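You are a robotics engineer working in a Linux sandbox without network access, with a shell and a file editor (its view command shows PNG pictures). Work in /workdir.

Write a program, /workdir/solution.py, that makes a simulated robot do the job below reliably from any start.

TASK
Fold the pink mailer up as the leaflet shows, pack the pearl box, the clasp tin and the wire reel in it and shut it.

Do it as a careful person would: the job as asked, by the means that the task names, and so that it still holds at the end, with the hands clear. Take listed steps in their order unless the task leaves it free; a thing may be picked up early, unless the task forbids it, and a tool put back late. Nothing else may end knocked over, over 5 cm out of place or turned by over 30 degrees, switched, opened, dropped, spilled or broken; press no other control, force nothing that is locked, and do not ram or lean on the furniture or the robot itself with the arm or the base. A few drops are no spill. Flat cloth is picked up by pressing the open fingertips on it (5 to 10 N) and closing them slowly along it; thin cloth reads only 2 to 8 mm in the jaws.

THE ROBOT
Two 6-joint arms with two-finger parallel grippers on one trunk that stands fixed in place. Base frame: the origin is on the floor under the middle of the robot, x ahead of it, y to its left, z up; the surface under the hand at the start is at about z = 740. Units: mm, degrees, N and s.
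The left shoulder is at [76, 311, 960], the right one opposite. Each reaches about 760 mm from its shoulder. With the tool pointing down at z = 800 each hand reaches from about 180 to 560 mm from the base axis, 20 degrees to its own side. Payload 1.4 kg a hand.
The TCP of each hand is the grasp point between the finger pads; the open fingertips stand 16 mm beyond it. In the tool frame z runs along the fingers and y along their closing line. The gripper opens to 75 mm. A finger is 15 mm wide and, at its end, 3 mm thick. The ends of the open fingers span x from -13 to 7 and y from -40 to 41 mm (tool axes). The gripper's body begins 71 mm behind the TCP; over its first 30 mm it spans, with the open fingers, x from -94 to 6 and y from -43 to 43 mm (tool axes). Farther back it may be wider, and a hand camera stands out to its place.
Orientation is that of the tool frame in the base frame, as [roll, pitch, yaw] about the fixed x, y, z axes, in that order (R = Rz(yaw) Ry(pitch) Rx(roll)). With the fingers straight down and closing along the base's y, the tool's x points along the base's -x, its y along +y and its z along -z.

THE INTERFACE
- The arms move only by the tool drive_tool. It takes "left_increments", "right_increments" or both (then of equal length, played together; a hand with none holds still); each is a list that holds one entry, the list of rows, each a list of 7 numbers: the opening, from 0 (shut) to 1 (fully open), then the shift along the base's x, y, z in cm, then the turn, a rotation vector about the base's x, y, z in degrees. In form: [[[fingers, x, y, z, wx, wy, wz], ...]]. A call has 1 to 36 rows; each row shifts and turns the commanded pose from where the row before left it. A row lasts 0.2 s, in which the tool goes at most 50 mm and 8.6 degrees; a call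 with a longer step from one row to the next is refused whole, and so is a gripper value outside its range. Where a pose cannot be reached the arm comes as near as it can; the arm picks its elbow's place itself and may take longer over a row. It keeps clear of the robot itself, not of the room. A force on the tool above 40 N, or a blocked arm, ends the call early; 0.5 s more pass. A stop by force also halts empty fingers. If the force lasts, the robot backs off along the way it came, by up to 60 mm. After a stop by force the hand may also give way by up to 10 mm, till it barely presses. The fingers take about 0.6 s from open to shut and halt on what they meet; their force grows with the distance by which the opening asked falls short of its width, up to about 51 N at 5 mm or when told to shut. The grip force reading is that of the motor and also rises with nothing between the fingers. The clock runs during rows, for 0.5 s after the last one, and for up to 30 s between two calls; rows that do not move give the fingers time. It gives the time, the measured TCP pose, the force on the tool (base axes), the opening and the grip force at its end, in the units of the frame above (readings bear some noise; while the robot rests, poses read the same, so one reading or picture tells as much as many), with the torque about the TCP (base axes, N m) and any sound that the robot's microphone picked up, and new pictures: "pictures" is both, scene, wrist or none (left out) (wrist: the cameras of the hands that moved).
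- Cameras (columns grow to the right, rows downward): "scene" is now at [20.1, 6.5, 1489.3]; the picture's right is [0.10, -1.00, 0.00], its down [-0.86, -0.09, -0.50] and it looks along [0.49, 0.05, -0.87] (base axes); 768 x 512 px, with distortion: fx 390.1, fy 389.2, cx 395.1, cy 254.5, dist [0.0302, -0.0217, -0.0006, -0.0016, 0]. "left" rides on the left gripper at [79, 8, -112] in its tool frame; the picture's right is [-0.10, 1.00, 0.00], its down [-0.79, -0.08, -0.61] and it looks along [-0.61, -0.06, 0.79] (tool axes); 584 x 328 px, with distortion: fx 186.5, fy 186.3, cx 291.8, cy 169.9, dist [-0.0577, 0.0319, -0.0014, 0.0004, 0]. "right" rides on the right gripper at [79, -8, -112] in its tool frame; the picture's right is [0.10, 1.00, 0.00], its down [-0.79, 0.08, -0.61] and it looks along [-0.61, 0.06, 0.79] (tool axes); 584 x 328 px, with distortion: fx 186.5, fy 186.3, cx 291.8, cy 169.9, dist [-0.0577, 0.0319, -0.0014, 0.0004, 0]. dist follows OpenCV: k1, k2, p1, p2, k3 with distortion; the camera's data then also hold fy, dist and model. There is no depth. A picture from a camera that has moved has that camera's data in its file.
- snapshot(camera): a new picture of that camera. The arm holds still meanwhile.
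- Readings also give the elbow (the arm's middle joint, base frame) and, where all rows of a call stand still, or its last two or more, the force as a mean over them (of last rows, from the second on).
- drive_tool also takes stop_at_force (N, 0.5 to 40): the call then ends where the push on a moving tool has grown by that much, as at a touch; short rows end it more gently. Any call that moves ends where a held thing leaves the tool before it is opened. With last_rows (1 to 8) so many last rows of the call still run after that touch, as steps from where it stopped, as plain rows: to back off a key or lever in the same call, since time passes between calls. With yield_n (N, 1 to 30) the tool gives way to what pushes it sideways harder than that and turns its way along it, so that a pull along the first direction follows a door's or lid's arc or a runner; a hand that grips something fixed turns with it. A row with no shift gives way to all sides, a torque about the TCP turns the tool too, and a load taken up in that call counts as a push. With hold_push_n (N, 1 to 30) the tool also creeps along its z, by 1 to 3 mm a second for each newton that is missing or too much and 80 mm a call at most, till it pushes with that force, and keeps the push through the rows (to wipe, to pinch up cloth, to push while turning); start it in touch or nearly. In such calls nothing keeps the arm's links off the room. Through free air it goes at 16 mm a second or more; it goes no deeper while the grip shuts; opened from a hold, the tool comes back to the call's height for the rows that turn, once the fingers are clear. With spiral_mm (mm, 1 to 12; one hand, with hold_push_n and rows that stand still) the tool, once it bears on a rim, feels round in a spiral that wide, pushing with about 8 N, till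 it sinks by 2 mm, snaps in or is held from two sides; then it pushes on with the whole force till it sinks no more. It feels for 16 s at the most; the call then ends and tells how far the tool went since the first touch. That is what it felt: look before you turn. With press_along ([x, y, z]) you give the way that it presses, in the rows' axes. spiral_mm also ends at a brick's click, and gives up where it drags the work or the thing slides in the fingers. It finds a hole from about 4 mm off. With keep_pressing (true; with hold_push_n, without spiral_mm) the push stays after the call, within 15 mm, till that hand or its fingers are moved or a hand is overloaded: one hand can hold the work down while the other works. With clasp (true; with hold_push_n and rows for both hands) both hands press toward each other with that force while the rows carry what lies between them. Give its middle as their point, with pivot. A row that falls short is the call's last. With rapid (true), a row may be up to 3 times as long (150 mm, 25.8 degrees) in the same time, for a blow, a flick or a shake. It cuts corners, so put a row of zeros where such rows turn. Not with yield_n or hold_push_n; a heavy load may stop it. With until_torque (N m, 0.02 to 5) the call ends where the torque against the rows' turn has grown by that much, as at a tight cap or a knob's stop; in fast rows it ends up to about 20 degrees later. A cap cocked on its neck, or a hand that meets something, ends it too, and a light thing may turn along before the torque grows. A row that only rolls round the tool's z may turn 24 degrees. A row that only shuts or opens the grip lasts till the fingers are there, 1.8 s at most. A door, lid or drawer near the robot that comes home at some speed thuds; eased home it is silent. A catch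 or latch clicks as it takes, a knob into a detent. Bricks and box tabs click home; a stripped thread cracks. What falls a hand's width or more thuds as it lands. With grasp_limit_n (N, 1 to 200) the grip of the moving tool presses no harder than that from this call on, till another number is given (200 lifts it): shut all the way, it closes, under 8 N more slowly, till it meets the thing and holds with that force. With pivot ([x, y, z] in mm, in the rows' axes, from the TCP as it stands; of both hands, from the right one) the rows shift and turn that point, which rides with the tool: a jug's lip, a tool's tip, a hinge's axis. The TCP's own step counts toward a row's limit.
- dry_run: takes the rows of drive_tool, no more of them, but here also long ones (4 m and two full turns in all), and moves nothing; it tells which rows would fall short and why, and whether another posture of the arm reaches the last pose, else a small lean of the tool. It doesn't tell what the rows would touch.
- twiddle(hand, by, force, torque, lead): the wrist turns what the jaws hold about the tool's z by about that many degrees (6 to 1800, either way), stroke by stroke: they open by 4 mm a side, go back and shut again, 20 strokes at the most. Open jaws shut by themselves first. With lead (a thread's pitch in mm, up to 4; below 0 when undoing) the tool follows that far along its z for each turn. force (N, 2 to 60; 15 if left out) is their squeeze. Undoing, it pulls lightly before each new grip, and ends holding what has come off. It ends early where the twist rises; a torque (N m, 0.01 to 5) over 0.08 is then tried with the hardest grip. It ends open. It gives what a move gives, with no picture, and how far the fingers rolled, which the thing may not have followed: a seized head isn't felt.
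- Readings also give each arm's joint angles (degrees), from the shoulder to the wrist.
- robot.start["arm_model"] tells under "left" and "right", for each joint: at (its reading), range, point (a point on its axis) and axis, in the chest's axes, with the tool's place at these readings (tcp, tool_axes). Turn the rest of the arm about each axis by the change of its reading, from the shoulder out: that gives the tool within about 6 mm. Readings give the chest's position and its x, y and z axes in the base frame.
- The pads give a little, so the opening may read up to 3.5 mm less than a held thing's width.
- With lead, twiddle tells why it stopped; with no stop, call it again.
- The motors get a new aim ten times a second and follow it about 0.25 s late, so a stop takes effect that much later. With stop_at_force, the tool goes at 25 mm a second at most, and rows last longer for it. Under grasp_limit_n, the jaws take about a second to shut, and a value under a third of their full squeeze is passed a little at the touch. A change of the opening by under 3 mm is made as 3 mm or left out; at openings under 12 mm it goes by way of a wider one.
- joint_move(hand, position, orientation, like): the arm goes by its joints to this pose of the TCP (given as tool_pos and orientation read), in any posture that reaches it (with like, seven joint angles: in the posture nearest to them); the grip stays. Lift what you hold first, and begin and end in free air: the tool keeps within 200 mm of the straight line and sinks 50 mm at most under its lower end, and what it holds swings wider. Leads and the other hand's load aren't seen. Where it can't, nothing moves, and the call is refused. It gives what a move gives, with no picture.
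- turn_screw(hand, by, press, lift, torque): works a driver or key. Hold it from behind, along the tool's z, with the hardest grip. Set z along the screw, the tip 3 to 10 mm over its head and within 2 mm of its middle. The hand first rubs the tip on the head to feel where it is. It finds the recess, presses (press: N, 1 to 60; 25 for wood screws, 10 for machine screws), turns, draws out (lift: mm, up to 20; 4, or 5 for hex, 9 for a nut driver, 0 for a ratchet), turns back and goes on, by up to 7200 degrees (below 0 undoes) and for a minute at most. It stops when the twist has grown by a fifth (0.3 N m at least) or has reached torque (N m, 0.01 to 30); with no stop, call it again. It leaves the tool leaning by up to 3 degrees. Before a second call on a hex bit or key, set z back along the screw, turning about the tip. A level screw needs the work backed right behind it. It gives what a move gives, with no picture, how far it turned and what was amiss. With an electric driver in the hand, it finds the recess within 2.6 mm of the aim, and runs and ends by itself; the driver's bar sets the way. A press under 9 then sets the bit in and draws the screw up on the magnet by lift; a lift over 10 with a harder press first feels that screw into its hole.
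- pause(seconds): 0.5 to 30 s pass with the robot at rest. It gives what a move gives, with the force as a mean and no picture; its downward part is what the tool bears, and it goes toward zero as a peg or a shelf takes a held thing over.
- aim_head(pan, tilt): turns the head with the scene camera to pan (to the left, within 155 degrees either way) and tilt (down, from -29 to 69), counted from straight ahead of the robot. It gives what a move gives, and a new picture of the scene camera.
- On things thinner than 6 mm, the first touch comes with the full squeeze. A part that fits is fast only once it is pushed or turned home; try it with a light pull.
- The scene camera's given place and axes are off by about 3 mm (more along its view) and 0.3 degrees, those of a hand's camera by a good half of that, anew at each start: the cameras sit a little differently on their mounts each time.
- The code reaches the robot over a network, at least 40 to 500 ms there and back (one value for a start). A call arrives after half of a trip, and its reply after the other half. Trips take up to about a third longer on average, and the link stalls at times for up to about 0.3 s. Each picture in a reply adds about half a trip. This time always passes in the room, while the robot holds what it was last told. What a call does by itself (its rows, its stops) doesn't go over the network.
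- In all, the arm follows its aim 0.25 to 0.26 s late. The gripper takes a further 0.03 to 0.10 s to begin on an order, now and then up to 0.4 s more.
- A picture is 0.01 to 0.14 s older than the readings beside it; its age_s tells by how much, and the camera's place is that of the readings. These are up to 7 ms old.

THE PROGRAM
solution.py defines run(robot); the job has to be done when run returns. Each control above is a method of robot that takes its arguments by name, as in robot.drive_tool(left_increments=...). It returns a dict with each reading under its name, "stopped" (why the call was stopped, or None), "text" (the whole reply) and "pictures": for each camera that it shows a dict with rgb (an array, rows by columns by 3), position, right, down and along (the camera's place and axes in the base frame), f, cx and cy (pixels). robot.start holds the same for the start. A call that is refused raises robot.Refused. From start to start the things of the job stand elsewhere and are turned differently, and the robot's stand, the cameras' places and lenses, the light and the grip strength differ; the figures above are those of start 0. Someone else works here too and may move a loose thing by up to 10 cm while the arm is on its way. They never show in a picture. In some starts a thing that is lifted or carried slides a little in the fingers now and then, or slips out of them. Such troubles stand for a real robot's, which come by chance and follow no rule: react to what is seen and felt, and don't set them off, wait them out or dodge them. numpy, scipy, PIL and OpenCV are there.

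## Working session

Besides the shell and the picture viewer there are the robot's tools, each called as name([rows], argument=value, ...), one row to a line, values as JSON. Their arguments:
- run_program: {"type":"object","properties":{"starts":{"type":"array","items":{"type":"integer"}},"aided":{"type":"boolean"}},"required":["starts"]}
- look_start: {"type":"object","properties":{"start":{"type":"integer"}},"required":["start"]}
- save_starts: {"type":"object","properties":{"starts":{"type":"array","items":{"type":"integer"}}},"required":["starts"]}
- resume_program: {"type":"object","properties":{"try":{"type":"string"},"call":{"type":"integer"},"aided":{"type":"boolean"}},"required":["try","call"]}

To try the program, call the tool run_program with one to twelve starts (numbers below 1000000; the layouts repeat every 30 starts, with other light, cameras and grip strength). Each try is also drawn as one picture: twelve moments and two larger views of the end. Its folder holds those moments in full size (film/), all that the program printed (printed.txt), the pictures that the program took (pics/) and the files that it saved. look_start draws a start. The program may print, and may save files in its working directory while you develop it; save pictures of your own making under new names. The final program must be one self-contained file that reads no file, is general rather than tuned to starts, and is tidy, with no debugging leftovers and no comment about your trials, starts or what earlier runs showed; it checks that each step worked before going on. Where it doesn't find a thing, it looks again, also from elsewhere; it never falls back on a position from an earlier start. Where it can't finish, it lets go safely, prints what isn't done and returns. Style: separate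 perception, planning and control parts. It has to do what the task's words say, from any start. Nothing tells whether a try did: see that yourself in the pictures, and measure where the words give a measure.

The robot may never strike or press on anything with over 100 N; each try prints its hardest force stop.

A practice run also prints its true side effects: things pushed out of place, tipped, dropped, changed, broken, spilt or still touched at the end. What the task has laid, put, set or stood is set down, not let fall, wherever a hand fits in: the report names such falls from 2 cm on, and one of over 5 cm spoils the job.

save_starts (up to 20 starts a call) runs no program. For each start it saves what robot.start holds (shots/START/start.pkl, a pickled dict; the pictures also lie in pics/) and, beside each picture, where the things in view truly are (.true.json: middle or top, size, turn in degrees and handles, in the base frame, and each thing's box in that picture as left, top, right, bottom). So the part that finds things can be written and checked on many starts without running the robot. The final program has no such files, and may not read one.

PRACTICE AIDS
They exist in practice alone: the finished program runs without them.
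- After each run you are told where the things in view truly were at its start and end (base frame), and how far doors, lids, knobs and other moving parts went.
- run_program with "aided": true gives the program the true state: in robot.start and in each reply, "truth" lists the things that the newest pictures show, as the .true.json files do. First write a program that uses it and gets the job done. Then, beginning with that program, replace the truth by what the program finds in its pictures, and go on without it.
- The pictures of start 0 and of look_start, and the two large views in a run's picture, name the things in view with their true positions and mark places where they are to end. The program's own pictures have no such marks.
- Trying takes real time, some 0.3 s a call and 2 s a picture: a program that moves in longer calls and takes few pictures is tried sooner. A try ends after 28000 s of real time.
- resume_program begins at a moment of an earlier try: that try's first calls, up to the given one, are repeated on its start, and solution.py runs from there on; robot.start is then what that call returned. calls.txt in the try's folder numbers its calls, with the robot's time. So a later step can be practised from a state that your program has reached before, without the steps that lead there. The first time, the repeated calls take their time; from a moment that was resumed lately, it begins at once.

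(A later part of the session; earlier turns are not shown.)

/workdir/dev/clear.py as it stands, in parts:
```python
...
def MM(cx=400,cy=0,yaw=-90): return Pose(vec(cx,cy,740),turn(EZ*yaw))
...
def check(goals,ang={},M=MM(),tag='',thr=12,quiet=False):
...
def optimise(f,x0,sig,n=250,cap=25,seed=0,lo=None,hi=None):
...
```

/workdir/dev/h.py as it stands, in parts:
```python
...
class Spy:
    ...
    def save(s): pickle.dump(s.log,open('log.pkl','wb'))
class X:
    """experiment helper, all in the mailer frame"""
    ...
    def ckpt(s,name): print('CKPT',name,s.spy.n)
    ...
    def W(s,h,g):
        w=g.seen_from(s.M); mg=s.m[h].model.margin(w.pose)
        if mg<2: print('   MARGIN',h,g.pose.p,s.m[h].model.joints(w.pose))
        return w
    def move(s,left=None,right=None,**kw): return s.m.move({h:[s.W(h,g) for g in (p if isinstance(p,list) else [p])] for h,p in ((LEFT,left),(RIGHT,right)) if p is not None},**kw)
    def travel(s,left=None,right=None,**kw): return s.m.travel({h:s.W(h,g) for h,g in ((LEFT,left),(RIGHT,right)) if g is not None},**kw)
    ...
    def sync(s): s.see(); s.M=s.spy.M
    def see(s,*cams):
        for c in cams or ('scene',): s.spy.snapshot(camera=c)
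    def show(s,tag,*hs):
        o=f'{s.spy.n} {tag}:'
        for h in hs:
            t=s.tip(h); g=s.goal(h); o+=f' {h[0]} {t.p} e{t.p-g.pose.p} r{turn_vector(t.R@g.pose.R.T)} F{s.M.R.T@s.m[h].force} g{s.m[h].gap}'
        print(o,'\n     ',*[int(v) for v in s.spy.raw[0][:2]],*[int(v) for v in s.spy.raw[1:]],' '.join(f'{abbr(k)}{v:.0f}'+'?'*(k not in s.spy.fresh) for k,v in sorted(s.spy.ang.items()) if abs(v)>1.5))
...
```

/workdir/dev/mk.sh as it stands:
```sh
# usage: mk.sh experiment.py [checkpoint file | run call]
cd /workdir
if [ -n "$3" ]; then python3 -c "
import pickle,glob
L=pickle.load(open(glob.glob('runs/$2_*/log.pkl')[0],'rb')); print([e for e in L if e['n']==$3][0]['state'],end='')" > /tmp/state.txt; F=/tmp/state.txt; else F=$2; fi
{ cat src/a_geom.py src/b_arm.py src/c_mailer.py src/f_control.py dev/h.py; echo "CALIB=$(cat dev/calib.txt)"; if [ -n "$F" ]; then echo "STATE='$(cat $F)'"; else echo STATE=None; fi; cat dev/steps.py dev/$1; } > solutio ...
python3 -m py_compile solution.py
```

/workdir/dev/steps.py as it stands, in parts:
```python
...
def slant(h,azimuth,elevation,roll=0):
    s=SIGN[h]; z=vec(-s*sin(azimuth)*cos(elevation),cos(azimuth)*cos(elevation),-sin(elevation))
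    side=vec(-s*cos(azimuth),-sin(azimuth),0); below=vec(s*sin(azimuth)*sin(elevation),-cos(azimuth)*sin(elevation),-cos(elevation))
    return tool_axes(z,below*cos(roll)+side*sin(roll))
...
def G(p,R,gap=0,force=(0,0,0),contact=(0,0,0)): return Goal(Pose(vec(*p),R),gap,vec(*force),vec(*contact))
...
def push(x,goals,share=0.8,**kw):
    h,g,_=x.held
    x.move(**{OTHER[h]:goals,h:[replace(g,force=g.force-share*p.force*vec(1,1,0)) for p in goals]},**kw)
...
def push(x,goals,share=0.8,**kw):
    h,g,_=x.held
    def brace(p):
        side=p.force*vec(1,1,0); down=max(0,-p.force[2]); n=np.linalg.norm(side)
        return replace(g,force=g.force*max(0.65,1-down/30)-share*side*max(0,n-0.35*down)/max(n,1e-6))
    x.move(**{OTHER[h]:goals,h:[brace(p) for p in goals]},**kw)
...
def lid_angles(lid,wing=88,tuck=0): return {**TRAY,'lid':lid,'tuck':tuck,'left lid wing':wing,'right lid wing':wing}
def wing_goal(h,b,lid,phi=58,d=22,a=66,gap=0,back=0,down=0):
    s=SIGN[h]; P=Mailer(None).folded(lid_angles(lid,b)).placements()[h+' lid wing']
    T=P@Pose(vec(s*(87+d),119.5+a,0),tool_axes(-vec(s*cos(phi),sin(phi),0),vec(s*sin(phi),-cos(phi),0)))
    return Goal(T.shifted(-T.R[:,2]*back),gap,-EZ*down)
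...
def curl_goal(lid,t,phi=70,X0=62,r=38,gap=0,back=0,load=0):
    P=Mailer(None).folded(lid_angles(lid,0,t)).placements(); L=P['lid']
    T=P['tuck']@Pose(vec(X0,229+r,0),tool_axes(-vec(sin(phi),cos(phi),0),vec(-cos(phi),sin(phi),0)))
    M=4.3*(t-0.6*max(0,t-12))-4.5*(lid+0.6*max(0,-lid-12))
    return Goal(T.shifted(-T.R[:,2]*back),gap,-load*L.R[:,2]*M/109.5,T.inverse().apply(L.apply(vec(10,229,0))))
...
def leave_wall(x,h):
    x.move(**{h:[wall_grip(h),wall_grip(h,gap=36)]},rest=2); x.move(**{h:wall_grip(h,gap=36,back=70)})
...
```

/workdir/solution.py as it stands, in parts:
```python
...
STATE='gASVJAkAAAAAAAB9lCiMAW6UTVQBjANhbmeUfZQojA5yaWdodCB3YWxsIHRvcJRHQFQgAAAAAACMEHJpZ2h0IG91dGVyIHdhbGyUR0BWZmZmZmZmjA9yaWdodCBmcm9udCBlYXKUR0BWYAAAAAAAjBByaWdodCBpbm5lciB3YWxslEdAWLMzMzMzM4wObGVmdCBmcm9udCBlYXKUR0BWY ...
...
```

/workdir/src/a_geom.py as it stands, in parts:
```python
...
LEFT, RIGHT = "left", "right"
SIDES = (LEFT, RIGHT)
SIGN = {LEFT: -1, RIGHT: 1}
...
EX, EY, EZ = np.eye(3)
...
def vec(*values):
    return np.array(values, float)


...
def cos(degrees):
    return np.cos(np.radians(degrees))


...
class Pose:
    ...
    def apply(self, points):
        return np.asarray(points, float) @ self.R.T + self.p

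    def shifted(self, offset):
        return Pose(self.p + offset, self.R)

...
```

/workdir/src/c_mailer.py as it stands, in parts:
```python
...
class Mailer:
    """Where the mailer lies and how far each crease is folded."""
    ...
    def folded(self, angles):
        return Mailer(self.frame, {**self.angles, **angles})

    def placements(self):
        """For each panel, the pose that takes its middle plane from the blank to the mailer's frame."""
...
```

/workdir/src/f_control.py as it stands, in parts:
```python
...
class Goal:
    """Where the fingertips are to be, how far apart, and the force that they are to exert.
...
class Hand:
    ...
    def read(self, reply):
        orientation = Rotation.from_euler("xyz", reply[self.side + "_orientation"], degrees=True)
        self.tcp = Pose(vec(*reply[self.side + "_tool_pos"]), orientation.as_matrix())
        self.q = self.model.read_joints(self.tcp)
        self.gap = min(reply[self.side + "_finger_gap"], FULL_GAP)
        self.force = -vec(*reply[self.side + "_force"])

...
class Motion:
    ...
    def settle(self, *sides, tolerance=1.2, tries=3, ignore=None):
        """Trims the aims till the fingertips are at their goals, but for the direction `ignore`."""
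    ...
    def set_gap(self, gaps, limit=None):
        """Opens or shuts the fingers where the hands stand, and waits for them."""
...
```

```bash
cd /workdir; cat >> dev/steps.py <<'EOF'
def wing_push(h,b,lid,O=(80,38,0),d=35,a=70,load=1,lift=4.5,drag=0):
    s=SIGN[h]; P=Mailer(None).folded(lid_angles(lid,b,76)).placements(); W=P[h+' lid wing']
    p=W.apply(vec(s*(87+d),119.5+a,-lift)); N=(20+2.65*(b-max(32,0.5*b)))/d*(b>40)
    arm=(p-P['lid'].apply(vec(0,119.5,0)))*vec(0,1,1)
    return Goal(Pose(p,slant(h,*O)),0,load*(N*W.R[:,2]+drag/2*np.cross(EX,arm)/(arm@arm)))
def lid_push(L,t,a=55,X0=-35,O=(80,50,0),lift=4.5,load=1,r=43):
    P=Mailer(None).folded(lid_angles(L,88,t)).placements()['lid']
    Ml=4.5*(L-max(22,0.5*L-6))+120-tuck_force(t,r)*(r+109.5*cos(t))
    return Goal(Pose(P.apply(vec(X0,119.5+a,-lift)),slant(LEFT,*O)),0,load*P.R[:,2]*max(Ml,40)/a)
def tuck_force(t,r): return max(0,35+4.3*(t-68))/r
def tuck_push(L,t,r=43,X0=15,S=(40,60,0),E=(20,35,-60),lift=5,load=1):
    P=Mailer(None).folded(lid_angles(L,88,t)).placements()['tuck']
    R=slant(RIGHT,*(vec(*S)+(vec(*E)-S)*np.clip((L+t-105)/65,0,1)))
    return Goal(Pose(P.apply(vec(X0,229+r,-lift)),R),0,load*tuck_force(t,r)*P.R[:,2])
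SHUT=[(32,76),(41,88),(49,102),(54,112),(62,112),(68,110)]
EOF
cat > dev/t.py <<'EOF'
exec(open('/workdir/dev/clear.py').read())
M=MM(444,0,-88)
def f(az,el,ro,quiet=True):
    out=[check({h:wing_push(h,b,L,(az,el,ro),lift=lf) for h in SIDES},lid_angles(L,b,76),M,f'{L} {b}',quiet=quiet,thr=20) for L,b,lf in ((-8,40,22),(-5,40,4.5),(0,96,4.5),(30,96,4.5),(58,94,4.5))]
    return [[(e[0]+8*('finger' in e[1]),e[1]) for e in o] for o in out]
x=optimise(f,(80,38,0),(8,5,25),n=60,lo=(40,20,-90),hi=(110,60,120)); f(*x,quiet=False)
def g(XL,a,b,c,XR,s1,s2,s3,e1,e2,e3,quiet=True):
    out=[check({LEFT:lid_push(L,t,X0=XL,O=(a,b,c)),RIGHT:tuck_push(L,t,X0=XR,S=(s1,s2,s3),E=(e1,e2,e3))},lid_angles(L,88,t),M,f'{L} {t}',quiet=quiet,thr=20) for L,t in (SHUT[0],SHUT[2],SHUT[5])]
    return [[(e[0]+6*('finger' in e[1] and 'finger-' in e[1] and e[1][1]=='.'),e[1]) for e in o] for o in out]
x=optimise(g,(-20,90,50,40,15,40,55,0,30,35,-60),(6,6,5,25,6,12,5,20,12,4,20),n=120,lo=(-30,60,35,-90,-10,0,35,-90,0,25,-90),hi=(10,105,70,120,25,80,80,90,70,50,90)); g(*x,quiet=False)
for b in (0,40,70): check({h:wing_goal(h,b,-5,56,33,74,gap=3) for h in SIDES},lid_angles(-5,b,76),M,f'grasp {b}')
check({h:wing_goal(h,0,-10,56,33,74,gap=36,back=60) for h in SIDES},lid_angles(-10,0,76),M,f'pre')
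EOF
time python3 dev/t.py | cut -c1-330
```

```text
[89, 29, 116] [(21, 'l.finger-left lid wing'), (21, 'r.finger-right lid wing'), (25, 'l.finger-left wall top'), (25, 'r.finger-right wall top'), (25, 'l.finger-left outer wall'), (25, 'r.finger-right outer wall')]
-8 40  l q[-0. 55. 70. 49. 29. 32.] mg27 wind0 r q[ 1. 63. 55. 62. 29. 26.] mg20 wind0 | 
-5 40  l q[ 1. 51. 79. 43. 29. 35.] mg27 wind0 r q[ 2. 57. 66. 55. 29. 28.] mg27 wind0 | l.finger-left lid wing 13, r.finger-right lid wing 13
0 96  l q[ 5. 45. 89. 31. 30. 43.] mg27 wind12 r q[ 6. 50. 79. 42. 29. 36.] mg26 wind13 | l.finger-left lid wing 19, r.finger-right lid wing 19
30 96  l q[  6.  43. 101.  20.  30.  44.] mg27 wind11 r q[ 6. 47. 92. 32. 29. 36.] mg26 wind12 | l.finger-left lid wing 18, r.finger-right lid wing 18
58 94  l q[  6.  46. 106.  12.  30.  44.] mg27 wind11 r q[ 6. 50. 98. 24. 29. 36.] mg26 wind12 | l.finger-left wall top 17, r.finger-right wall top 17, l.finger-left outer wall 17, r.finger-right outer wall 17, l.finger-left lid wing 18, r.finger-right lid wing 18
[0, 92, 56, 73, 20, 70, 74, -46, 11, 44, -90] [(17, 'l.finger-lid'), (20, 'r.finger-front wall'), (20, 'l.finger-lid'), (22, 'l.finger-lid'), (22, 'r.finger-tuck'), (24, 'l.joint')]
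32 76  l q[24. 56. 54. 55. 59. 11.] mg19 wind7 r q[ 41.  27.  88.  49.  82. -75.] mg39 wind5 | l.finger-lid 11
49 102  l q[25. 52. 62. 50. 60. 12.] mg27 wind20 r q[ 50.  19. 122.   3. 102. -61.] mg53 wind10 | l.finger-lid 14, r.finger-tuck 19
68 110  l q[26. 50. 69. 44. 60. 13.] mg34 wind32 r q[ 56.  30. 125. -12. 119. -57.] mg50 wind21 | r.finger-front wall 14, l.finger-lid 16, r.finger-tuck 16
grasp 0  l q[ 14.  50.  54.  72.  56. -71.] mg16 wind0 r q[ 14.  57.  41.  80.  55. -75.] mg6 wind0 | l.finger-left lid wing -2, r.finger-right lid wing -2
grasp 40  l q[ 19.  31.  87.  38.  72. -24.] mg50 wind0 r q[ 19.  33.  82.  41.  70. -28.] mg47 wind0 | l.finger-left lid wing -2, r.finger-right lid wing -2
grasp 70  l q[25. 28. 91. 34. 91.  8.] mg54 wind0 r q[25. 29. 88. 35. 89.  4.] mg53 wind0 | l.finger-left lid wing -2, r.finger-right lid wing -2, l.finger-tuck 7, r.finger-tuck 7
pre  l q[  9.  67.  14. 104.  54. -77.] mg-21 wind0 r q[ 10.  67.  14. 106.  55. -81.] mg-21 wind0 | 
real	0m15.075s
user	0m15.123s
sys	0m0.096s
```

```bash
cd /workdir; cat >> dev/steps.py <<'EOF'
def uncurl(x,lean=-33,top=138):
    h=RIGHT
    push(x,[curl_goal(lean*0.8,top*0.8),curl_goal(-14,84),curl_goal(5,74),curl_goal(24,68)],speed=80); x.spy.pause(seconds=1.5); x.see(); x.show('fwd',h)
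    x.move(right=[curl_goal(6,74),curl_goal(6,74,gap=30),curl_goal(6,74,gap=30,back=55)],speed=60); x.see(); x.show('off',h)
def crease_wings(x,top=70):
    def both(b,lid,**k): return {h:wing_goal(h,b,lid,52,33,74,**k) for h in SIDES}
    def path(L): return {h:[p[h] for p in L] for h in SIDES}
    L=x.spy.ang['lid']+x.spy.ang['back wall']-88
    x.travel(**both(0,L,gap=36,back=50)); x.move(**both(0,L,gap=36)); x.m.settle(*SIDES)
    x.m.set_gap({h:0 for h in SIDES},limit=200); x.see(); x.show('grip',*SIDES)
    x.move(**path([both(b,2,down=1) for b in np.linspace(0,top,5)[1:]]),speed=70); x.m.settle(*SIDES,tolerance=1.5); x.spy.pause(seconds=3); x.see(); x.show('in',*SIDES)
    x.move(**path([both(42,2),both(42,2,gap=24),both(42,2,gap=24,back=50)]),speed=70); x.see(); x.show('out',*SIDES)
def push_wings(x,low=56,O=(85,32,100)):
    def both(b,lid,**k): return {h:wing_push(h,b,lid,O,**k) for h in SIDES}
    def path(L): return {h:[p[h] for p in L] for h in SIDES}
    a=x.spy.ang; L=a['lid']+a['back wall']-88; s={h:wing_push(h,a[h+' lid wing'],L,O,load=0,lift=18) for h in SIDES}
    x.travel(**{h:Goal(s[h].pose.shifted(vec(SIGN[h]*45,-15,10))) for h in SIDES}); x.move(**s); x.m.settle(*SIDES,tolerance=2); x.see(); x.show('ready',*SIDES)
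    x.move(**path([both(b,2) for b in (42,60,78,96)]),speed=50); x.m.settle(*SIDES,tolerance=1.5); x.see(); x.show('in',*SIDES)
    for seq in ((12,24),(35,45,low)):
        x.move(**path([both(96,L,drag=35+4.5*(L-max(0,0.5*L-6))) for L in seq]),speed=50); x.see(); x.show(f'lid {seq[-1]}',*SIDES)
    x.spy.pause(seconds=3)
    x.move(**path([both(92,40,drag=40),both(88,34,load=0),both(88,34,load=0,lift=50)]),speed=50); x.see(); x.show('off',*SIDES)
def shut(x):
    a=x.spy.ang; L,t=a['lid']+a['back wall']-88,a['tuck']
    lp=lambda L,t,**k: lid_push(L,t,X0=-5,O=(90,56,70),**k); tp=lambda L,t,**k: tuck_push(L,t,X0=18,S=(60,70,-50),E=(15,42,-85),**k)
    x.travel(**{h:G((SIGN[h]*170,0,190),slant(h,70,50,30 if h==LEFT else -30)) for h in SIDES})
    x.travel(left=Goal(lp(L,t,load=0,lift=25).pose.shifted(vec(-60,0,30))),right=Goal(tp(L,t,load=0,lift=30).pose.shifted(vec(40,0,10))))
    x.move(left=lp(L,t,load=0,lift=14),right=tp(L,t,load=0,lift=14)); x.m.settle(*SIDES,tolerance=2); x.see(); x.show('ready',*SIDES)
    for L,t in SHUT:
        x.move(left=lp(L,t),right=tp(L,t),speed=40,keep_trim=True); x.see(); x.show(f'{L} {t}',*SIDES)
    x.m.settle(*SIDES); x.see(); x.show('settled',*SIDES)
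EOF
cat > dev/e33.py <<'EOF'
def run(robot):
    x=X(robot,8,STATE)
    try:
        x.see(); uncurl(x); leave_wall(x,LEFT); x.held=None; x.sync(); x.ckpt('curled')
        x.travel(**{h:G((SIGN[h]*210,0,170),slant(h,70,45,0)) for h in SIDES})
        crease_wings(x); x.sync(); x.ckpt('creased'); push_wings(x); x.sync(); x.ckpt('wings'); shut(x); x.ckpt('in')
    finally: x.spy.save()
EOF
sh dev/mk.sh e33.py 062 366
```

```text
(no output)
```

resume_program(try="062_start8", call=366, aided=true)

```text
start 8: the program ran to its end; ended at 758 s after 68 calls; force stops 0; side effects: none; picture: runs/069_start8/film.png
truly, at the start (base frame, mm): pink mailer middle [394.0, -21.0, 741.0], turned -88.0 degrees; pearl box middle [666.0, 266.0, 748.0], turned 91.0 degrees; pink mailer inside top [398.0, -21.0, 743.0], turned -88.0 degrees; clasp tin middle [423.0, 296.0, 748.0], turned 148.0 degrees; wire reel middle [491.0, -398.0, 748.0], turned 29.0 degrees; pink mailer right wall top middle [400.0, -186.0, 741.0], turned to 0.0 degrees (shut 90.0, open 0.0); pink mailer right outer wall middle [399.0, -151.0, 741.0], turned to -0.0 degrees (shut 90.0, open 0.0); pink mailer right front ear middle [312.0, -144.0, 741.0], turned to -0.0 degrees (shut 90.0, open 0.0); pink mailer right inner wall middle [402.0, -220.0, 741.0], turned to 0.0 degrees (shut 90.0, open 0.0); pink mailer left front ear middle [303.0, 95.0, 741.0], turned to -0.0 degrees (shut 90.0, open 0.0); pink mailer left outer wall middle [389.0, 109.0, 741.0], turned to -0.0 degrees (shut 90.0, open 0.0); pink mailer left wall top middle [387.0, 144.0, 741.0], turned to 0.0 degrees (shut 90.0, open 0.0); pink mailer right back ear middle [485.0, -138.0, 741.0], turned to 0.0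 degrees (shut 90.0, open 0.0); pink mailer left inner wall middle [386.0, 178.0, 741.0], turned to 0.0 degrees (shut 90.0, open 0.0); pink mailer front wall middle [306.0, -25.0, 741.0], turned to 0.0 degrees (shut 90.0, open 0.0); pink mailer left back ear middle [476.0, 102.0, 741.0], turned to 0.0 degrees (shut 90.0, open 0.0)
truly, at the end (base frame, mm): pink mailer middle [266.0, -8.0, 741.0], turned -68.0 degrees; pearl box middle [666.0, 266.0, 748.0], turned 91.0 degrees; pink mailer inside top [270.0, -6.0, 743.0], turned -68.0 degrees; clasp tin middle [424.0, 268.0, 748.0], turned 147.0 degrees; wire reel middle [491.0, -398.0, 748.0], turned 29.0 degrees; pink mailer lid middle [314.0, 12.0, 859.0], turned to 2.2 degrees (shut 90.0, open 0.0); pink mailer back wall middle [318.0, 14.0, 773.0], turned to 91.2 degrees (shut 90.0, open 0.0); pink mailer right wall top middle [302.0, -96.0, 805.0], turned to 80.6 degrees (shut 90.0, open 0.0); pink mailer front wall middle [214.0, -29.0, 773.0], turned to 89.5 degrees (shut 90.0, open 0.0); pink mailer tuck flap middle [286.0, 0.0, 917.0], turned to 79.4 degrees (shut 90.0, open 0.0); pink mailer right inner wall middle [301.0, -92.0, 775.0], turned to 98.7 degrees (shut 90.0, open 0.0); pink mailer right lid wing middle [341.0, -91.0, 859.0], turned to 38.7 degrees (shut 90.0, open 0.0); pink mailer right outer wall middle [304.0, -99.0, 773.0], turned to 89.6 degrees (shut 90.0, open 0.0); pink mailer right front ear middle [273.0, -108.0, 772.0], turned to 89.5 degrees (shut 90.0, open 0.0); pink mailer left lid wing middle [261.0, 104.0, 859.0], turned to 38.1 degrees (shut 90.0, open 0.0); pink mailer left wall top middle [230.0, 80.0, 805.0], turned to 81.0 degrees (shut 90.0, open 0.0)
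truly, parts that move: pink mailer right wall top turns from 90 (shut) to 0 (open) degrees: 0 at the start, 0 to 80.6 on the way, 80.6 at the end; pink mailer right outer wall turns from 90 (shut) to 0 (open) degrees: -0 at the start, -0 to 89.6 on the way, 89.6 at the end; pink mailer right front ear turns from 90 (shut) to 0 (open) degrees: -0 at the start, -0 to 89.5 on the way, 89.5 at the end; pink mailer right inner wall turns from 90 (shut) to 0 (open) degrees: 0 at the start, 0 to 98.8 on the way, 98.7 at the end; pink mailer left front ear turns from 90 (shut) to 0 (open) degrees: -0 at the start, -0 to -0 on the way, -0 at the end; pink mailer left outer wall turns from 90 (shut) to 0 (open) degrees: -0 at the start, -0 to 89.8 on the way, 89.6 at the end; pink mailer left wall top turns from 90 (shut) to 0 (open) degrees: 0 at the start, 0 to 81.2 on the way, 81 at the end; pink mailer right back ear turns from 90 (shut) to 0 (open) degrees: 0 at the start, 0 to 0 on the way, 0 at the end
 RWT81 tuck65
CKPT wings 413
420 ready: l [ -4.9  72.4 118.4] e[ 0.1 -0.2 -1.1] r[ 0.5 -0.   0.2] F[-0.6 -0.8  0.9] g0.0 r [ 17.8  26.2 204.9] e[-0.2  1.   0.3] r[0.2 0.  0. ] F[-0.  -0.6 -0.2] g0.0 
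      330 10 -77 0 BW91 FW90 LBE90? LFE90? LIW98 LLW38 LOW90 LWT81 RBE90? RFE90? RIW99 RLW40 ROW90? RWT81 tuck65
422 32 76: l [ -6.3  32.1 112.8] e[-1.3 -3.  -1.5] r[-0.4 -0.  -0.1] F[-1.9 -3.2 -1.1] g0.0 r [ 19.  -34.8 154.7] e[1.  4.  2.4] r[1.  0.1 0. ] F[ 0.2 -2.1 -1.2] g0.0 
      312 6 -76 0 BW91 FW90 LBE90? LFE90? LIW98 LLW38 LOW90 LWT81 lid12 RBE90? RFE90? RIW99 RLW40 ROW90? RWT81 tuck99
424 41 88: l [ -5.6  27.7 110. ] e[-0.6  0.1 -0. ] r[ 0.4 -0.1 -0. ] F[ 0.1 -1.7 -1. ] g0.0 r [ 20.6 -41.8 130.7] e[2.6 5.8 3. ] r[ 1.5  0.3 -0.2] F[ 1.5 -1.6  0. ] g0.0 
      291 0 -71 0 BW91 FW90 LBE90? LFE90? LIW98 LLW38 LOW90? LWT81 lid2 RBE90? RFE90? RIW99 RLW39 ROW90 RWT81 tuck81
426 49 102: l [-12.6   9.1  99.4] e[ -7.6 -12.5  -5.8] r[-2.1  1.6 -0.3] F[-0.5 -2.1 -0.8] g0.0 r [ 21.3 -39.3 111. ] e[3.3 8.5 6.1] r[ 1.7  0.6 -0.7] F[ 0.   0.  -1.4] g0.0 
      283 -2 -70 0 BW91 FW90 LBE90? LFE90? LIW98 LLW38 LOW90? LWT81 lid2 RBE90? RFE90? RIW99 RLW39 ROW90 RWT81 tuck80
428 54 112: l [-20.2  -4.5  89.9] e[-15.2 -22.6 -12. ] r[-3.8  3.1 -0.5] F[-0.6 -2.1 -0.8] g0.0 r [ 19.3 -33.4 105.4] e[ 1.3 10.8 13.5] r[ 2.7  1.4 -1.2] F[-1.   1.7 -2.1] g0.0 
      271 -6 -68 0 BW91 FW90 LBE90? LFE90? LIW98 LLW38 LOW90? LWT81 lid2 RBE90? RFE90? RIW99 RLW39 ROW90 RWT81 tuck79
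430 62 112: l [-22.5  -8.   84.1] e[-17.5 -21.3 -11.8] r[-3.8  3.8 -0.4] F[-0.6 -0.7 -1. ] g0.0 r [ 17.4 -32.1  94.1] e[-0.6 15.  16.8] r[ 3.6  2.3 -1.4] F[ 0.3 -0.4 -2.7] g0.0 
      267 -7 -68 0 BW91 FW90 LBE90? LFE90? LIW98 LLW38 LOW90? LWT81 lid2 RBE90? RFE90? RIW99 RLW39 ROW90 RWT81 tuck79
432 68 110: l [-24.3  -8.6  78.1] e[-19.3 -18.9 -12.9] r[-3.5  4.2 -0.5] F[-0.9 -0.2  0.7] g0.0 r [ 15.6 -35.   84. ] e[-2.4 14.3 17.6] r[ 3.5  2.2 -1.1] F[-1.3  0.  -2.5] g0.0 
      266 -8 -68 0 BW91 FW90 LBE90? LFE90? LIW98 LLW38 LOW90? LWT81 lid2 RBE90? RFE90? RIW99 RLW39 ROW90 RWT81 tuck79
   ! 433 right hand out of reach, approached as far as the arm can: row 2 (row 2: the arm would meet the robot's body; short by 10.0 mm and 2.0 degrees)
434 settled: l [-7.7  6.8 85.8] e[0. 0. 0.] r[0. 0. 0.] F[ 0.  -0.8  0.8] g0.0 r [ 16.7 -41.2  78.2] e[0. 0. 0.] r[0. 0. 0.] F[-0.6 -0.5 -0.3] g0.0 
      266 -8 -68 0 BW91 FW90 LBE90? LFE90? LIW98 LLW38 LOW90? LWT81 lid2 RBE90? RFE90? RIW99 RLW39 ROW90 RWT81 tuck79
CKPT in 434
```

```bash
cd /workdir; cut -c1-190 runs/069*/printed.txt | sed 's/LBE90?//; s/LFE90?\?//; s/RBE90?//; s/RFE90?\?//; s/[LR]OW90?\?//g' | head -34
```

```text
   MARGIN right [ 62.  -20.3 166. ] [  7.8  45.1 132.9 -92.9  25.1  94.2]
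370 fwd: r [ 62.5  -4.4 176.2] e[ 0.5 15.9 10.2] r[-2.4  0.5 -1.6] F[-0.4 -3.5 -8.1] g2.2 
      436 -6 -89 1 BW91 FW89   LIW99  LWT81 lid4   RIW99 RLW-2  RWT81 tuck80
372 off: r [113.7  -4.1 183.5] e[ 0.1  0.4 -2. ] r[-0.6  0.4  0.2] F[ 0.6 -0.8  1.3] g30.1 
      436 -6 -88 0 BW91 FW89   LIW99  LWT81 lid-4   RIW99?  RWT81 tuck80
CKPT curled 375
   MARGIN right [150.8  65.6 177.7] [ 13.8  54.   38.4  87.2  52.2 -86.3]
   ! 380 right hand out of reach, approached as far as the arm can: row 2 (row 2: joint 4 at its end (1 is at the shoulder); short by 6.0 mm and 0.0 degrees)
386 grip: l [-119.9   62.6  136.6] e[ 0.1 -0.6 -1.7] r[0.2 0.  0.1] F[-0.3 -0.4  0.6] g2.0 r [119.   63.7 141.2] e[-1.   0.5  2.9] r[ 0.3  0.3 -0.1] F[-0.1  2.1  0. ] g2.0 
      416 20 -77 0 BW91 FW89?   LIW98  LWT81 lid-4   RIW99  RWT81 tuck65
392 in: l [-98.1  28.  137.2] e[ 0.2  0.3 -1.3] r[-0.1  0.1  0.4] F[-1.7 -0.4 -0.2] g2.0 r [ 97.8  27.9 140.1] e[-0.5  0.2  1.7] r[-0.1  0.3 -0.5] F[-0.2  2.6 -4.3] g2.0 
      412 19 -78 4 BW90 FW89?   LIW98 LLW70  LWT81 lid2   RIW99 RLW71  RWT81 tuck65
394 out: l [-133.9   15.7  178.7] e[ 0.5 -0.3  0.8] r[0.2 0.  0. ] F[-2.3 -2.2  0.5] g24.0 r [129.8   4.4 183.8] e[ -4.6 -11.6   5.9] r[-2.   2.   0.2] F[ 1.8 -4.3 -0.1] g24.0 
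      414 18 -78 0 BW90 FW89?   LIW98 LLW38  LWT81 lid-2   RIW99 RLW40  RWT81 tuck65
CKPT creased 395
400 ready: l [-125.1   52.3  134.4] e[ 0.5 -0.2 -0.2] r[-0.2  0.2 -0.2] F[ 0.4  0.5 -0.5] g0.0 r [125.4  51.2 133.2] e[-0.1 -0.6 -1.4] r[-0.3  0.2 -0. ] F[0.  0.7 1. ] g0.0 
      414 18 -78 0 BW90 FW89?   LIW98 LLW38  LWT81 lid-2   RIW99 RLW40  RWT81 tuck65
405 in: l [-88.1  22.7 133. ] e[-0.3 -0.7 -1.5] r[-0.3  0.3  0.3] F[-0.7  1.8  0.2] g0.0 r [ 88.5  24.3 135.6] e[0.7 0.9 1.2] r[ 0.1 -0.1 -0.1] F[-0.6 -0.9  0.6] g0.0 
      370 12 -79 0 BW90 FW89?   LIW98 LLW38  LWT81   RIW99 RLW40  RWT81 tuck65
407 lid 24: l [-81.7  -1.5 119.4] e[ 6.1 -1.3  3.3] r[ 0.3 -0.8 -1.2] F[ 0.8  0.3 -0.4] g0.0 r [ 81.1  -4.2 115.7] e[-6.8 -3.9 -0.5] r[-1.2  2.1  0.5] F[0.7 2.6 0.5] g0.0 
      350 11 -78 0 BW91 FW89?   LIW98 LLW38  LWT81   RIW99 RLW40  RWT81 tuck65
409 lid 56: l [-81.5 -20.7  80. ] e[ 6.3 -2.   2.9] r[ 0.5 -0.8 -1.3] F[-0.1 -0.3  2.3] g0.0 r [ 80.1 -22.7  78.6] e[-7.7 -4.1  1.5] r[-1.2  2.1  0.6] F[-0.6 -1.7  0.1] g0.0 
      331 10 -77 0 BW91 FW89?   LIW98 LLW38  LWT81   RIW99 RLW40  RWT81 tuck65
412 off: l [-135.3   -7.9  105.4] e[ 2.9 -1.3 -0.9] r[-0.5  0.1 -0.5] F[ 1.  -2.5  1.9] g0.0 r [139.5  -6.7 104.3] e[ 1.3 -0.1 -1.9] r[-0.6  0.5 -0.6] F[ 0.7  1.7 -0.6] g0.0 
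      330 10 -77 0 BW91 FW89?   LIW98 LLW38  LWT81   RIW99 RLW40  RWT81 tuck65
CKPT wings 413
420 ready: l [ -4.9  72.4 118.4] e[ 0.1 -0.2 -1.1] r[ 0.5 -0.   0.2] F[-0.6 -0.8  0.9] g0.0 r [ 17.8  26.2 204.9] e[-0.2  1.   0.3] r[0.2 0.  0. ] F[-0.  -0.6 -0.2] g0.0 
      330 10 -77 0 BW91 FW90   LIW98 LLW38  LWT81   RIW99 RLW40  RWT81 tuck65
422 32 76: l [ -6.3  32.1 112.8] e[-1.3 -3.  -1.5] r[-0.4 -0.  -0.1] F[-1.9 -3.2 -1.1] g0.0 r [ 19.  -34.8 154.7] e[1.  4.  2.4] r[1.  0.1 0. ] F[ 0.2 -2.1 -1.2] g0.0 
      312 6 -76 0 BW91 FW90   LIW98 LLW38  LWT81 lid12   RIW99 RLW40  RWT81 tuck99
424 41 88: l [ -5.6  27.7 110. ] e[-0.6  0.1 -0. ] r[ 0.4 -0.1 -0. ] F[ 0.1 -1.7 -1. ] g0.0 r [ 20.6 -41.8 130.7] e[2.6 5.8 3. ] r[ 1.5  0.3 -0.2] F[ 1.5 -1.6  0. ] g0.0 
      291 0 -71 0 BW91 FW90   LIW98 LLW38  LWT81 lid2   RIW99 RLW39  RWT81 tuck81
426 49 102: l [-12.6   9.1  99.4] e[ -7.6 -12.5  -5.8] r[-2.1  1.6 -0.3] F[-0.5 -2.1 -0.8] g0.0 r [ 21.3 -39.3 111. ] e[3.3 8.5 6.1] r[ 1.7  0.6 -0.7] F[ 0.   0.  -1.4] g0.0 
      283 -2 -70 0 BW91 FW90   LIW98 LLW38  LWT81 lid2   RIW99 RLW39  RWT81 tuck80
```

```bash
cd /workdir; ls; ls dev src; wc -l dev/steps.py src/*.py dev/h.py; ls runs | tail -12
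```

```text
__pycache__
dev
geo0.py
ortho0.py
pics
runs
shots
solution.py
src
start0
dev:
c1.py
c2.py
c3.py
c4.py
c5.py
c6.py
c7.py
cal.pkl
calib.txt
cam.py
clear.py
e1.py
e10.py
e11.py
e12.py
e13.py
e14.py
e15.py
e16.py
e17.py
e18.py
e19.py
e2.py
e20.py
e21.py
e22.py
e23.py
e24.py
e25.py
e26.py
e27.py
e28.py
e29.py
e3.py
e30.py
e31.py
e32.py
e33.py
e4.py
e5.py
e6.py
e7.py
e8.py
e9.py
flat.py
h.py
kin.py
last.sh
lib0.py
lib1.py
mk.sh
model.py
mont.py
off.py
steps.py
t.py
t1.py
t2.py
t3.py
t4.py
t5.py

src:
a_geom.py
b_arm.py
c_mailer.py
f_control.py
  701 dev/steps.py
   93 src/a_geom.py
  102 src/b_arm.py
   88 src/c_mailer.py
  180 src/f_control.py
   69 dev/h.py
 1233 total
058_start8
059_start8
060_start8
061_start8
062_start8
063_start8
064_start8
065_start8
066_start8
067_start8
068_start8
069_start8
```

```bash
cd /workdir; cat src/a_geom.py src/b_arm.py src/c_mailer.py
```

```text
"""Folds a roll-end mailer from its flat blank, packs three things in it and shuts it.

Parts: geometry and models, perception, planning, control, and the job itself.
Units are mm, degrees and N. The mailer's own frame has X to the right of someone
who faces its front wall, Y towards the lid and Z up from the table.
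"""
from dataclasses import dataclass, field, replace

import cv2
import numpy as np
from scipy.ndimage import map_coordinates
from scipy.optimize import least_squares
from scipy.spatial.transform import Rotation

TABLE_Z = 740.0
LEFT, RIGHT = "left", "right"
SIDES = (LEFT, RIGHT)
SIGN = {LEFT: -1, RIGHT: 1}
OTHER = {LEFT: RIGHT, RIGHT: LEFT}
EX, EY, EZ = np.eye(3)


class Failure(Exception):
    """A step of the job cannot be finished."""


# ======================================================================================
# Geometry
# ======================================================================================

def vec(*values):
    return np.array(values, float)


def unit(v):
    v = np.asarray(v, float)
    return v / np.linalg.norm(v)


def sin(degrees):
    return np.sin(np.radians(degrees))


def cos(degrees):
    return np.cos(np.radians(degrees))


def wrap(degrees, period=360.0):
    return (degrees + period / 2) % period - period / 2


def turn(rotation_vector):
    """Rotation matrix of a rotation vector in degrees."""
    return cv2.Rodrigues(np.radians(np.asarray(rotation_vector, float)))[0]


def turn_vector(matrix):
    return Rotation.from_matrix(matrix).as_rotvec(degrees=True)


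def tool_axes(along, camera_side):
    """Tool orientation with the fingers pointing along a direction and the camera to one side."""
    z = unit(along)
    x = unit(np.asarray(camera_side, float) - z * (z @ camera_side))
    return np.column_stack([x, np.cross(z, x), z])


@dataclass
class Pose:
    p: np.ndarray
    R: np.ndarray = field(default_factory=lambda: np.eye(3))

    def __matmul__(self, other):
        return Pose(self.p + self.R @ other.p, self.R @ other.R)

    def inverse(self):
        return Pose(-self.R.T @ self.p, self.R.T)

    def apply(self, points):
        return np.asarray(points, float) @ self.R.T + self.p

    def shifted(self, offset):
        return Pose(self.p + offset, self.R)

    def turned(self, rotation_vector, about):
        R = turn(rotation_vector)
        return Pose(about + R @ (self.p - about), R @ self.R)

    def towards(self, other, share):
        return Pose(self.p + share * (other.p - self.p),
                    turn(share * turn_vector(other.R @ self.R.T)) @ self.R)


# ======================================================================================
# Model of an arm
# ======================================================================================

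JOINT_LOW = vec(-148, -88, 20, -88, 2, -118)
JOINT_HIGH = vec(173, 118, 175, 88, 178, 118)
JOINT_STIFFNESS = vec(80, 80, 80, 10, 10, 10) * 1000 * np.pi / 180    # N mm per degree
JOINT_FRICTION = vec(0.12, 0.37, 0.22, 0.29, 0.27, 0.2)                # degrees of lag
UNSEEN_FLEX = 0.06    # share of a joint's wind-up that lies beyond its motor's reading
UPPER_ARM, FOREARM, WRIST_LINK = 264.0, vec(-60, 0, 245), 74.0
WRIST_TO_TCP = vec(44.2, 0, 166.2)
TCP_TO_TIP = Pose(vec(3, 0, 15))
FULL_GAP = 75.0


class ArmModel:
    """Kinematics of one arm, as its motors read it and as it truly stands.

    The errors are six joint offsets, the shift and tilt of the arm's foot, and the
    shift and tilt of the hand camera on its mount.
    """

    ERROR_SPREAD = vec(1.2, 2, 2.5, 3, 2, 2, 5, 5, 4, 0.8, 0.8, 1.7, 1.7, 2.2, 0.2, 0.2)

    def __init__(self, side):
        self.sign = SIGN[side]
        self.foot = vec(60, -300 * self.sign, 960)
        self.errors = np.zeros(16)

    def chain(self, q):
        """Points on the six joint axes, the axes, and the TCP's pose."""
        R = turn(EZ * self.sign * q[0])
        shoulder, pitch_axis = self.foot + 20 * R[:, 0], R[:, 1]
        R = R @ turn(EY * q[1])
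        elbow = shoulder + UPPER_ARM * R[:, 2]
        R = R @ turn(EY * q[2])
        wrist = elbow + R @ FOREARM
        R = R @ turn(EY * q[3])
        knuckle, swing_axis = wrist + WRIST_LINK * R[:, 2], self.sign * R[:, 0]
        R = R @ turn(EX * self.sign * (q[4] - 90)) @ turn(EZ * self.sign * q[5])
        points = np.array([self.foot, shoulder, elbow, wrist, knuckle, knuckle])
        axes = np.array([self.sign * EZ, pitch_axis, pitch_axis, pitch_axis, swing_axis,
                         self.sign * R[:, 2]])
        return points, axes, Pose(knuckle + R @ WRIST_TO_TCP, R)

    def read_tcp(self, q):
        return self.chain(q)[2]

    def read_joints(self, tcp):
        """Joint angles for a TCP pose as it is read; a pose too far off gives a straight elbow."""
        knuckle = tcp.p - tcp.R @ WRIST_TO_TCP - self.foot
        heading = np.degrees(np.arctan2(knuckle[1], knuckle[0]))
        plane = turn(EZ * heading)
        along = plane.T @ tcp.R[:, 2]
        pitch = np.degrees(np.arctan2(along[0], along[2])) % 360
        swing = -np.degrees(np.arcsin(np.clip(along[1], -1, 1)))
        wrist = plane.T @ knuckle - 20 * EX - WRIST_LINK * vec(sin(pitch), 0, cos(pitch))
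        forearm = np.linalg.norm(FOREARM)
        bend = np.arccos(np.clip((wrist @ wrist - UPPER_ARM ** 2 - forearm ** 2)
                                 / (2 * UPPER_ARM * forearm), -1, 1))
        shoulder = np.degrees(np.arctan2(wrist[0], wrist[2])
                              - np.arctan2(forearm * np.sin(bend), UPPER_ARM + forearm * np.cos(bend)))
        elbow = np.degrees(bend + np.arctan2(-FOREARM[0], FOREARM[2]))
        roll = (plane @ turn(EY * pitch) @ turn(EX * swing)).T @ tcp.R
        return vec(self.sign * heading, shoulder, elbow, pitch - shoulder - elbow,
                   90 + self.sign * swing, self.sign * np.degrees(np.arctan2(roll[1, 0], roll[0, 0])))

    def footing(self, errors):
        tilt = turn([errors[9], errors[10], 0])
        return Pose(self.foot + errors[6:9] - tilt @ self.foot, tilt)

    def tip(self, q, errors=None):
        """True pose of the point between the fingertips at these joint readings."""
        errors = self.errors if errors is None else errors
        return self.footing(errors) @ self.read_tcp(q + errors[:6]) @ TCP_TO_TIP

    def joints(self, tip):
        """Joint readings at which the fingertips truly have this pose."""
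        tcp = self.footing(self.errors).inverse() @ tip @ TCP_TO_TIP.inverse()
        return self.read_joints(tcp) - self.errors[:6]

    def camera(self, q, mount, errors=None):
        """True pose of the hand camera, whose given pose in the tool's frame is mount."""
        errors = self.errors if errors is None else errors
        true_mount = Pose(mount.p + errors[11:14], mount.R @ turn([errors[14], errors[15], 0]))
        return self.tip(q, errors) @ TCP_TO_TIP.inverse() @ true_mount

    def margin(self, tip):
        """Degrees that the joints have left to their limits at this pose."""
        q = self.joints(tip)
        return min((q - JOINT_LOW).min(), (JOINT_HIGH - q).min())

    def jacobian(self, q, point):
        """Shift of a point on the tool (mm) and turn of the tool per degree of each joint."""
        points, axes, _ = self.chain(q)
        return np.vstack([np.radians(np.cross(axes, point - points)).T, axes.T])

    def wind_up(self, q, force, point):
        """How far the soft joints must be aimed past q to exert this force at this point."""
        return np.degrees(self.jacobian(q, point)[:3].T @ force) / JOINT_STIFFNESS


# ======================================================================================
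# Model of the mailer
# ======================================================================================

CARD = 3.0
HALF_WIDTH, HALF_DEPTH, WALL = 98.2, 56.5, 63.0
FRONT, BACK = "front", "back"
END_SIGN = {FRONT: -1, BACK: 1}


@dataclass
class Panel:
    """A panel of the flat blank: it hangs on its parent by a crease and reaches outward from it."""
    parent: str
    crease: np.ndarray
    outward: np.ndarray
    outline: np.ndarray

    @property
    def axis(self):
        return np.cross(self.outward, EZ)

    @property
    def length(self):
        return ((self.outline - self.crease) @ self.outward).max()


def blank_panels():
    def panel(parent, crease, outward, outline):
        return Panel(parent, vec(*crease, 0), outward, np.array([(x, y, 0.0) for x, y in outline]))

    def mirrored(half):
        return half + [(-x, y) for x, y in half[::-1]]

    notch = [(11.5 * sin(a), -119.5 + 11.5 * cos(a)) for a in (12, 38, 64, 90)]
    corner = [(63 + 20 * cos(a), 266 + 20 * sin(a)) for a in np.linspace(0, 90, 5)]
    ear = [(95, 58.5), (143, 58.5), (147, 62), (147, 104), (124, 118), (95, 118)]
    panels = {
        "base": panel(None, (0, 0), EY, mirrored([(98.2, -56.5), (98.2, 56.5)])),
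        "front wall": panel("base", (0, -56.5), -EY, mirrored(notch + [(95, -119.5), (95, -56.5)])),
        "back wall": panel("base", (0, 56.5), EY, mirrored([(95, 56.5), (95, 119.5)])),
        "lid": panel("back wall", (0, 119.5), EY, mirrored([(87, 119.5), (87, 229)])),
        "tuck": panel("lid", (0, 229), EY, mirrored([(83, 229)] + corner))}
    for side, sign in SIGN.items():
        for name, parent, crease, outline in (
                ("front ear", "front wall", (95, -88), [(x, -y) for x, y in ear[::-1]]),
                ("back ear", "back wall", (95, 88), ear),
                ("outer wall", "base", (98.2, 0),
                 [(98.2, -57.5), (161.2, -57.5), (161.2, 57.5), (98.2, 57.5)]),
                ("wall top", side + " outer wall", (161.2, 0),
                 [(161.2, -57.5), (168.1, -54), (168.1, 54), (161.2, 57.5)]),
                ("inner wall", side + " wall top", (168.1, 0),
                 [(168.1, -54), (230, -52), (230, 52), (168.1, 54)]),
                ("lid wing", "lid", (87, 190),
                 [(87, 122), (100, 126), (114, 136), (127, 152), (137, 173), (138, 207), (87, 224)])):
            panels[f"{side} {name}"] = panel(parent, (sign * crease[0], crease[1]), sign * EX,
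                                             [(sign * x, y) for x, y in outline[::sign]])
    return panels


PANELS = blank_panels()
CREASES = [name for name in PANELS if name != "base"]


@dataclass
class Mailer:
    """Where the mailer lies and how far each crease is folded."""
    frame: Pose
    angles: dict = field(default_factory=lambda: dict.fromkeys(CREASES, 0.0))

    def folded(self, angles):
        return Mailer(self.frame, {**self.angles, **angles})

    def placements(self):
        """For each panel, the pose that takes its middle plane from the blank to the mailer's frame."""
        poses = {"base": Pose(EZ * CARD / 2)}
        for name in CREASES:
            panel = PANELS[name]
            fold = Pose(np.zeros(3)).turned(panel.axis * self.angles[name], panel.crease)
            poses[name] = poses[panel.parent] @ fold
        return poses

    def face(self, name):
        """A panel's frame: at its crease, x along the crease, y outward, z the way it folds."""
        panel = PANELS[name]
        return self.placements()[name] @ Pose(panel.crease, np.column_stack([panel.axis, panel.outward, EZ]))
```

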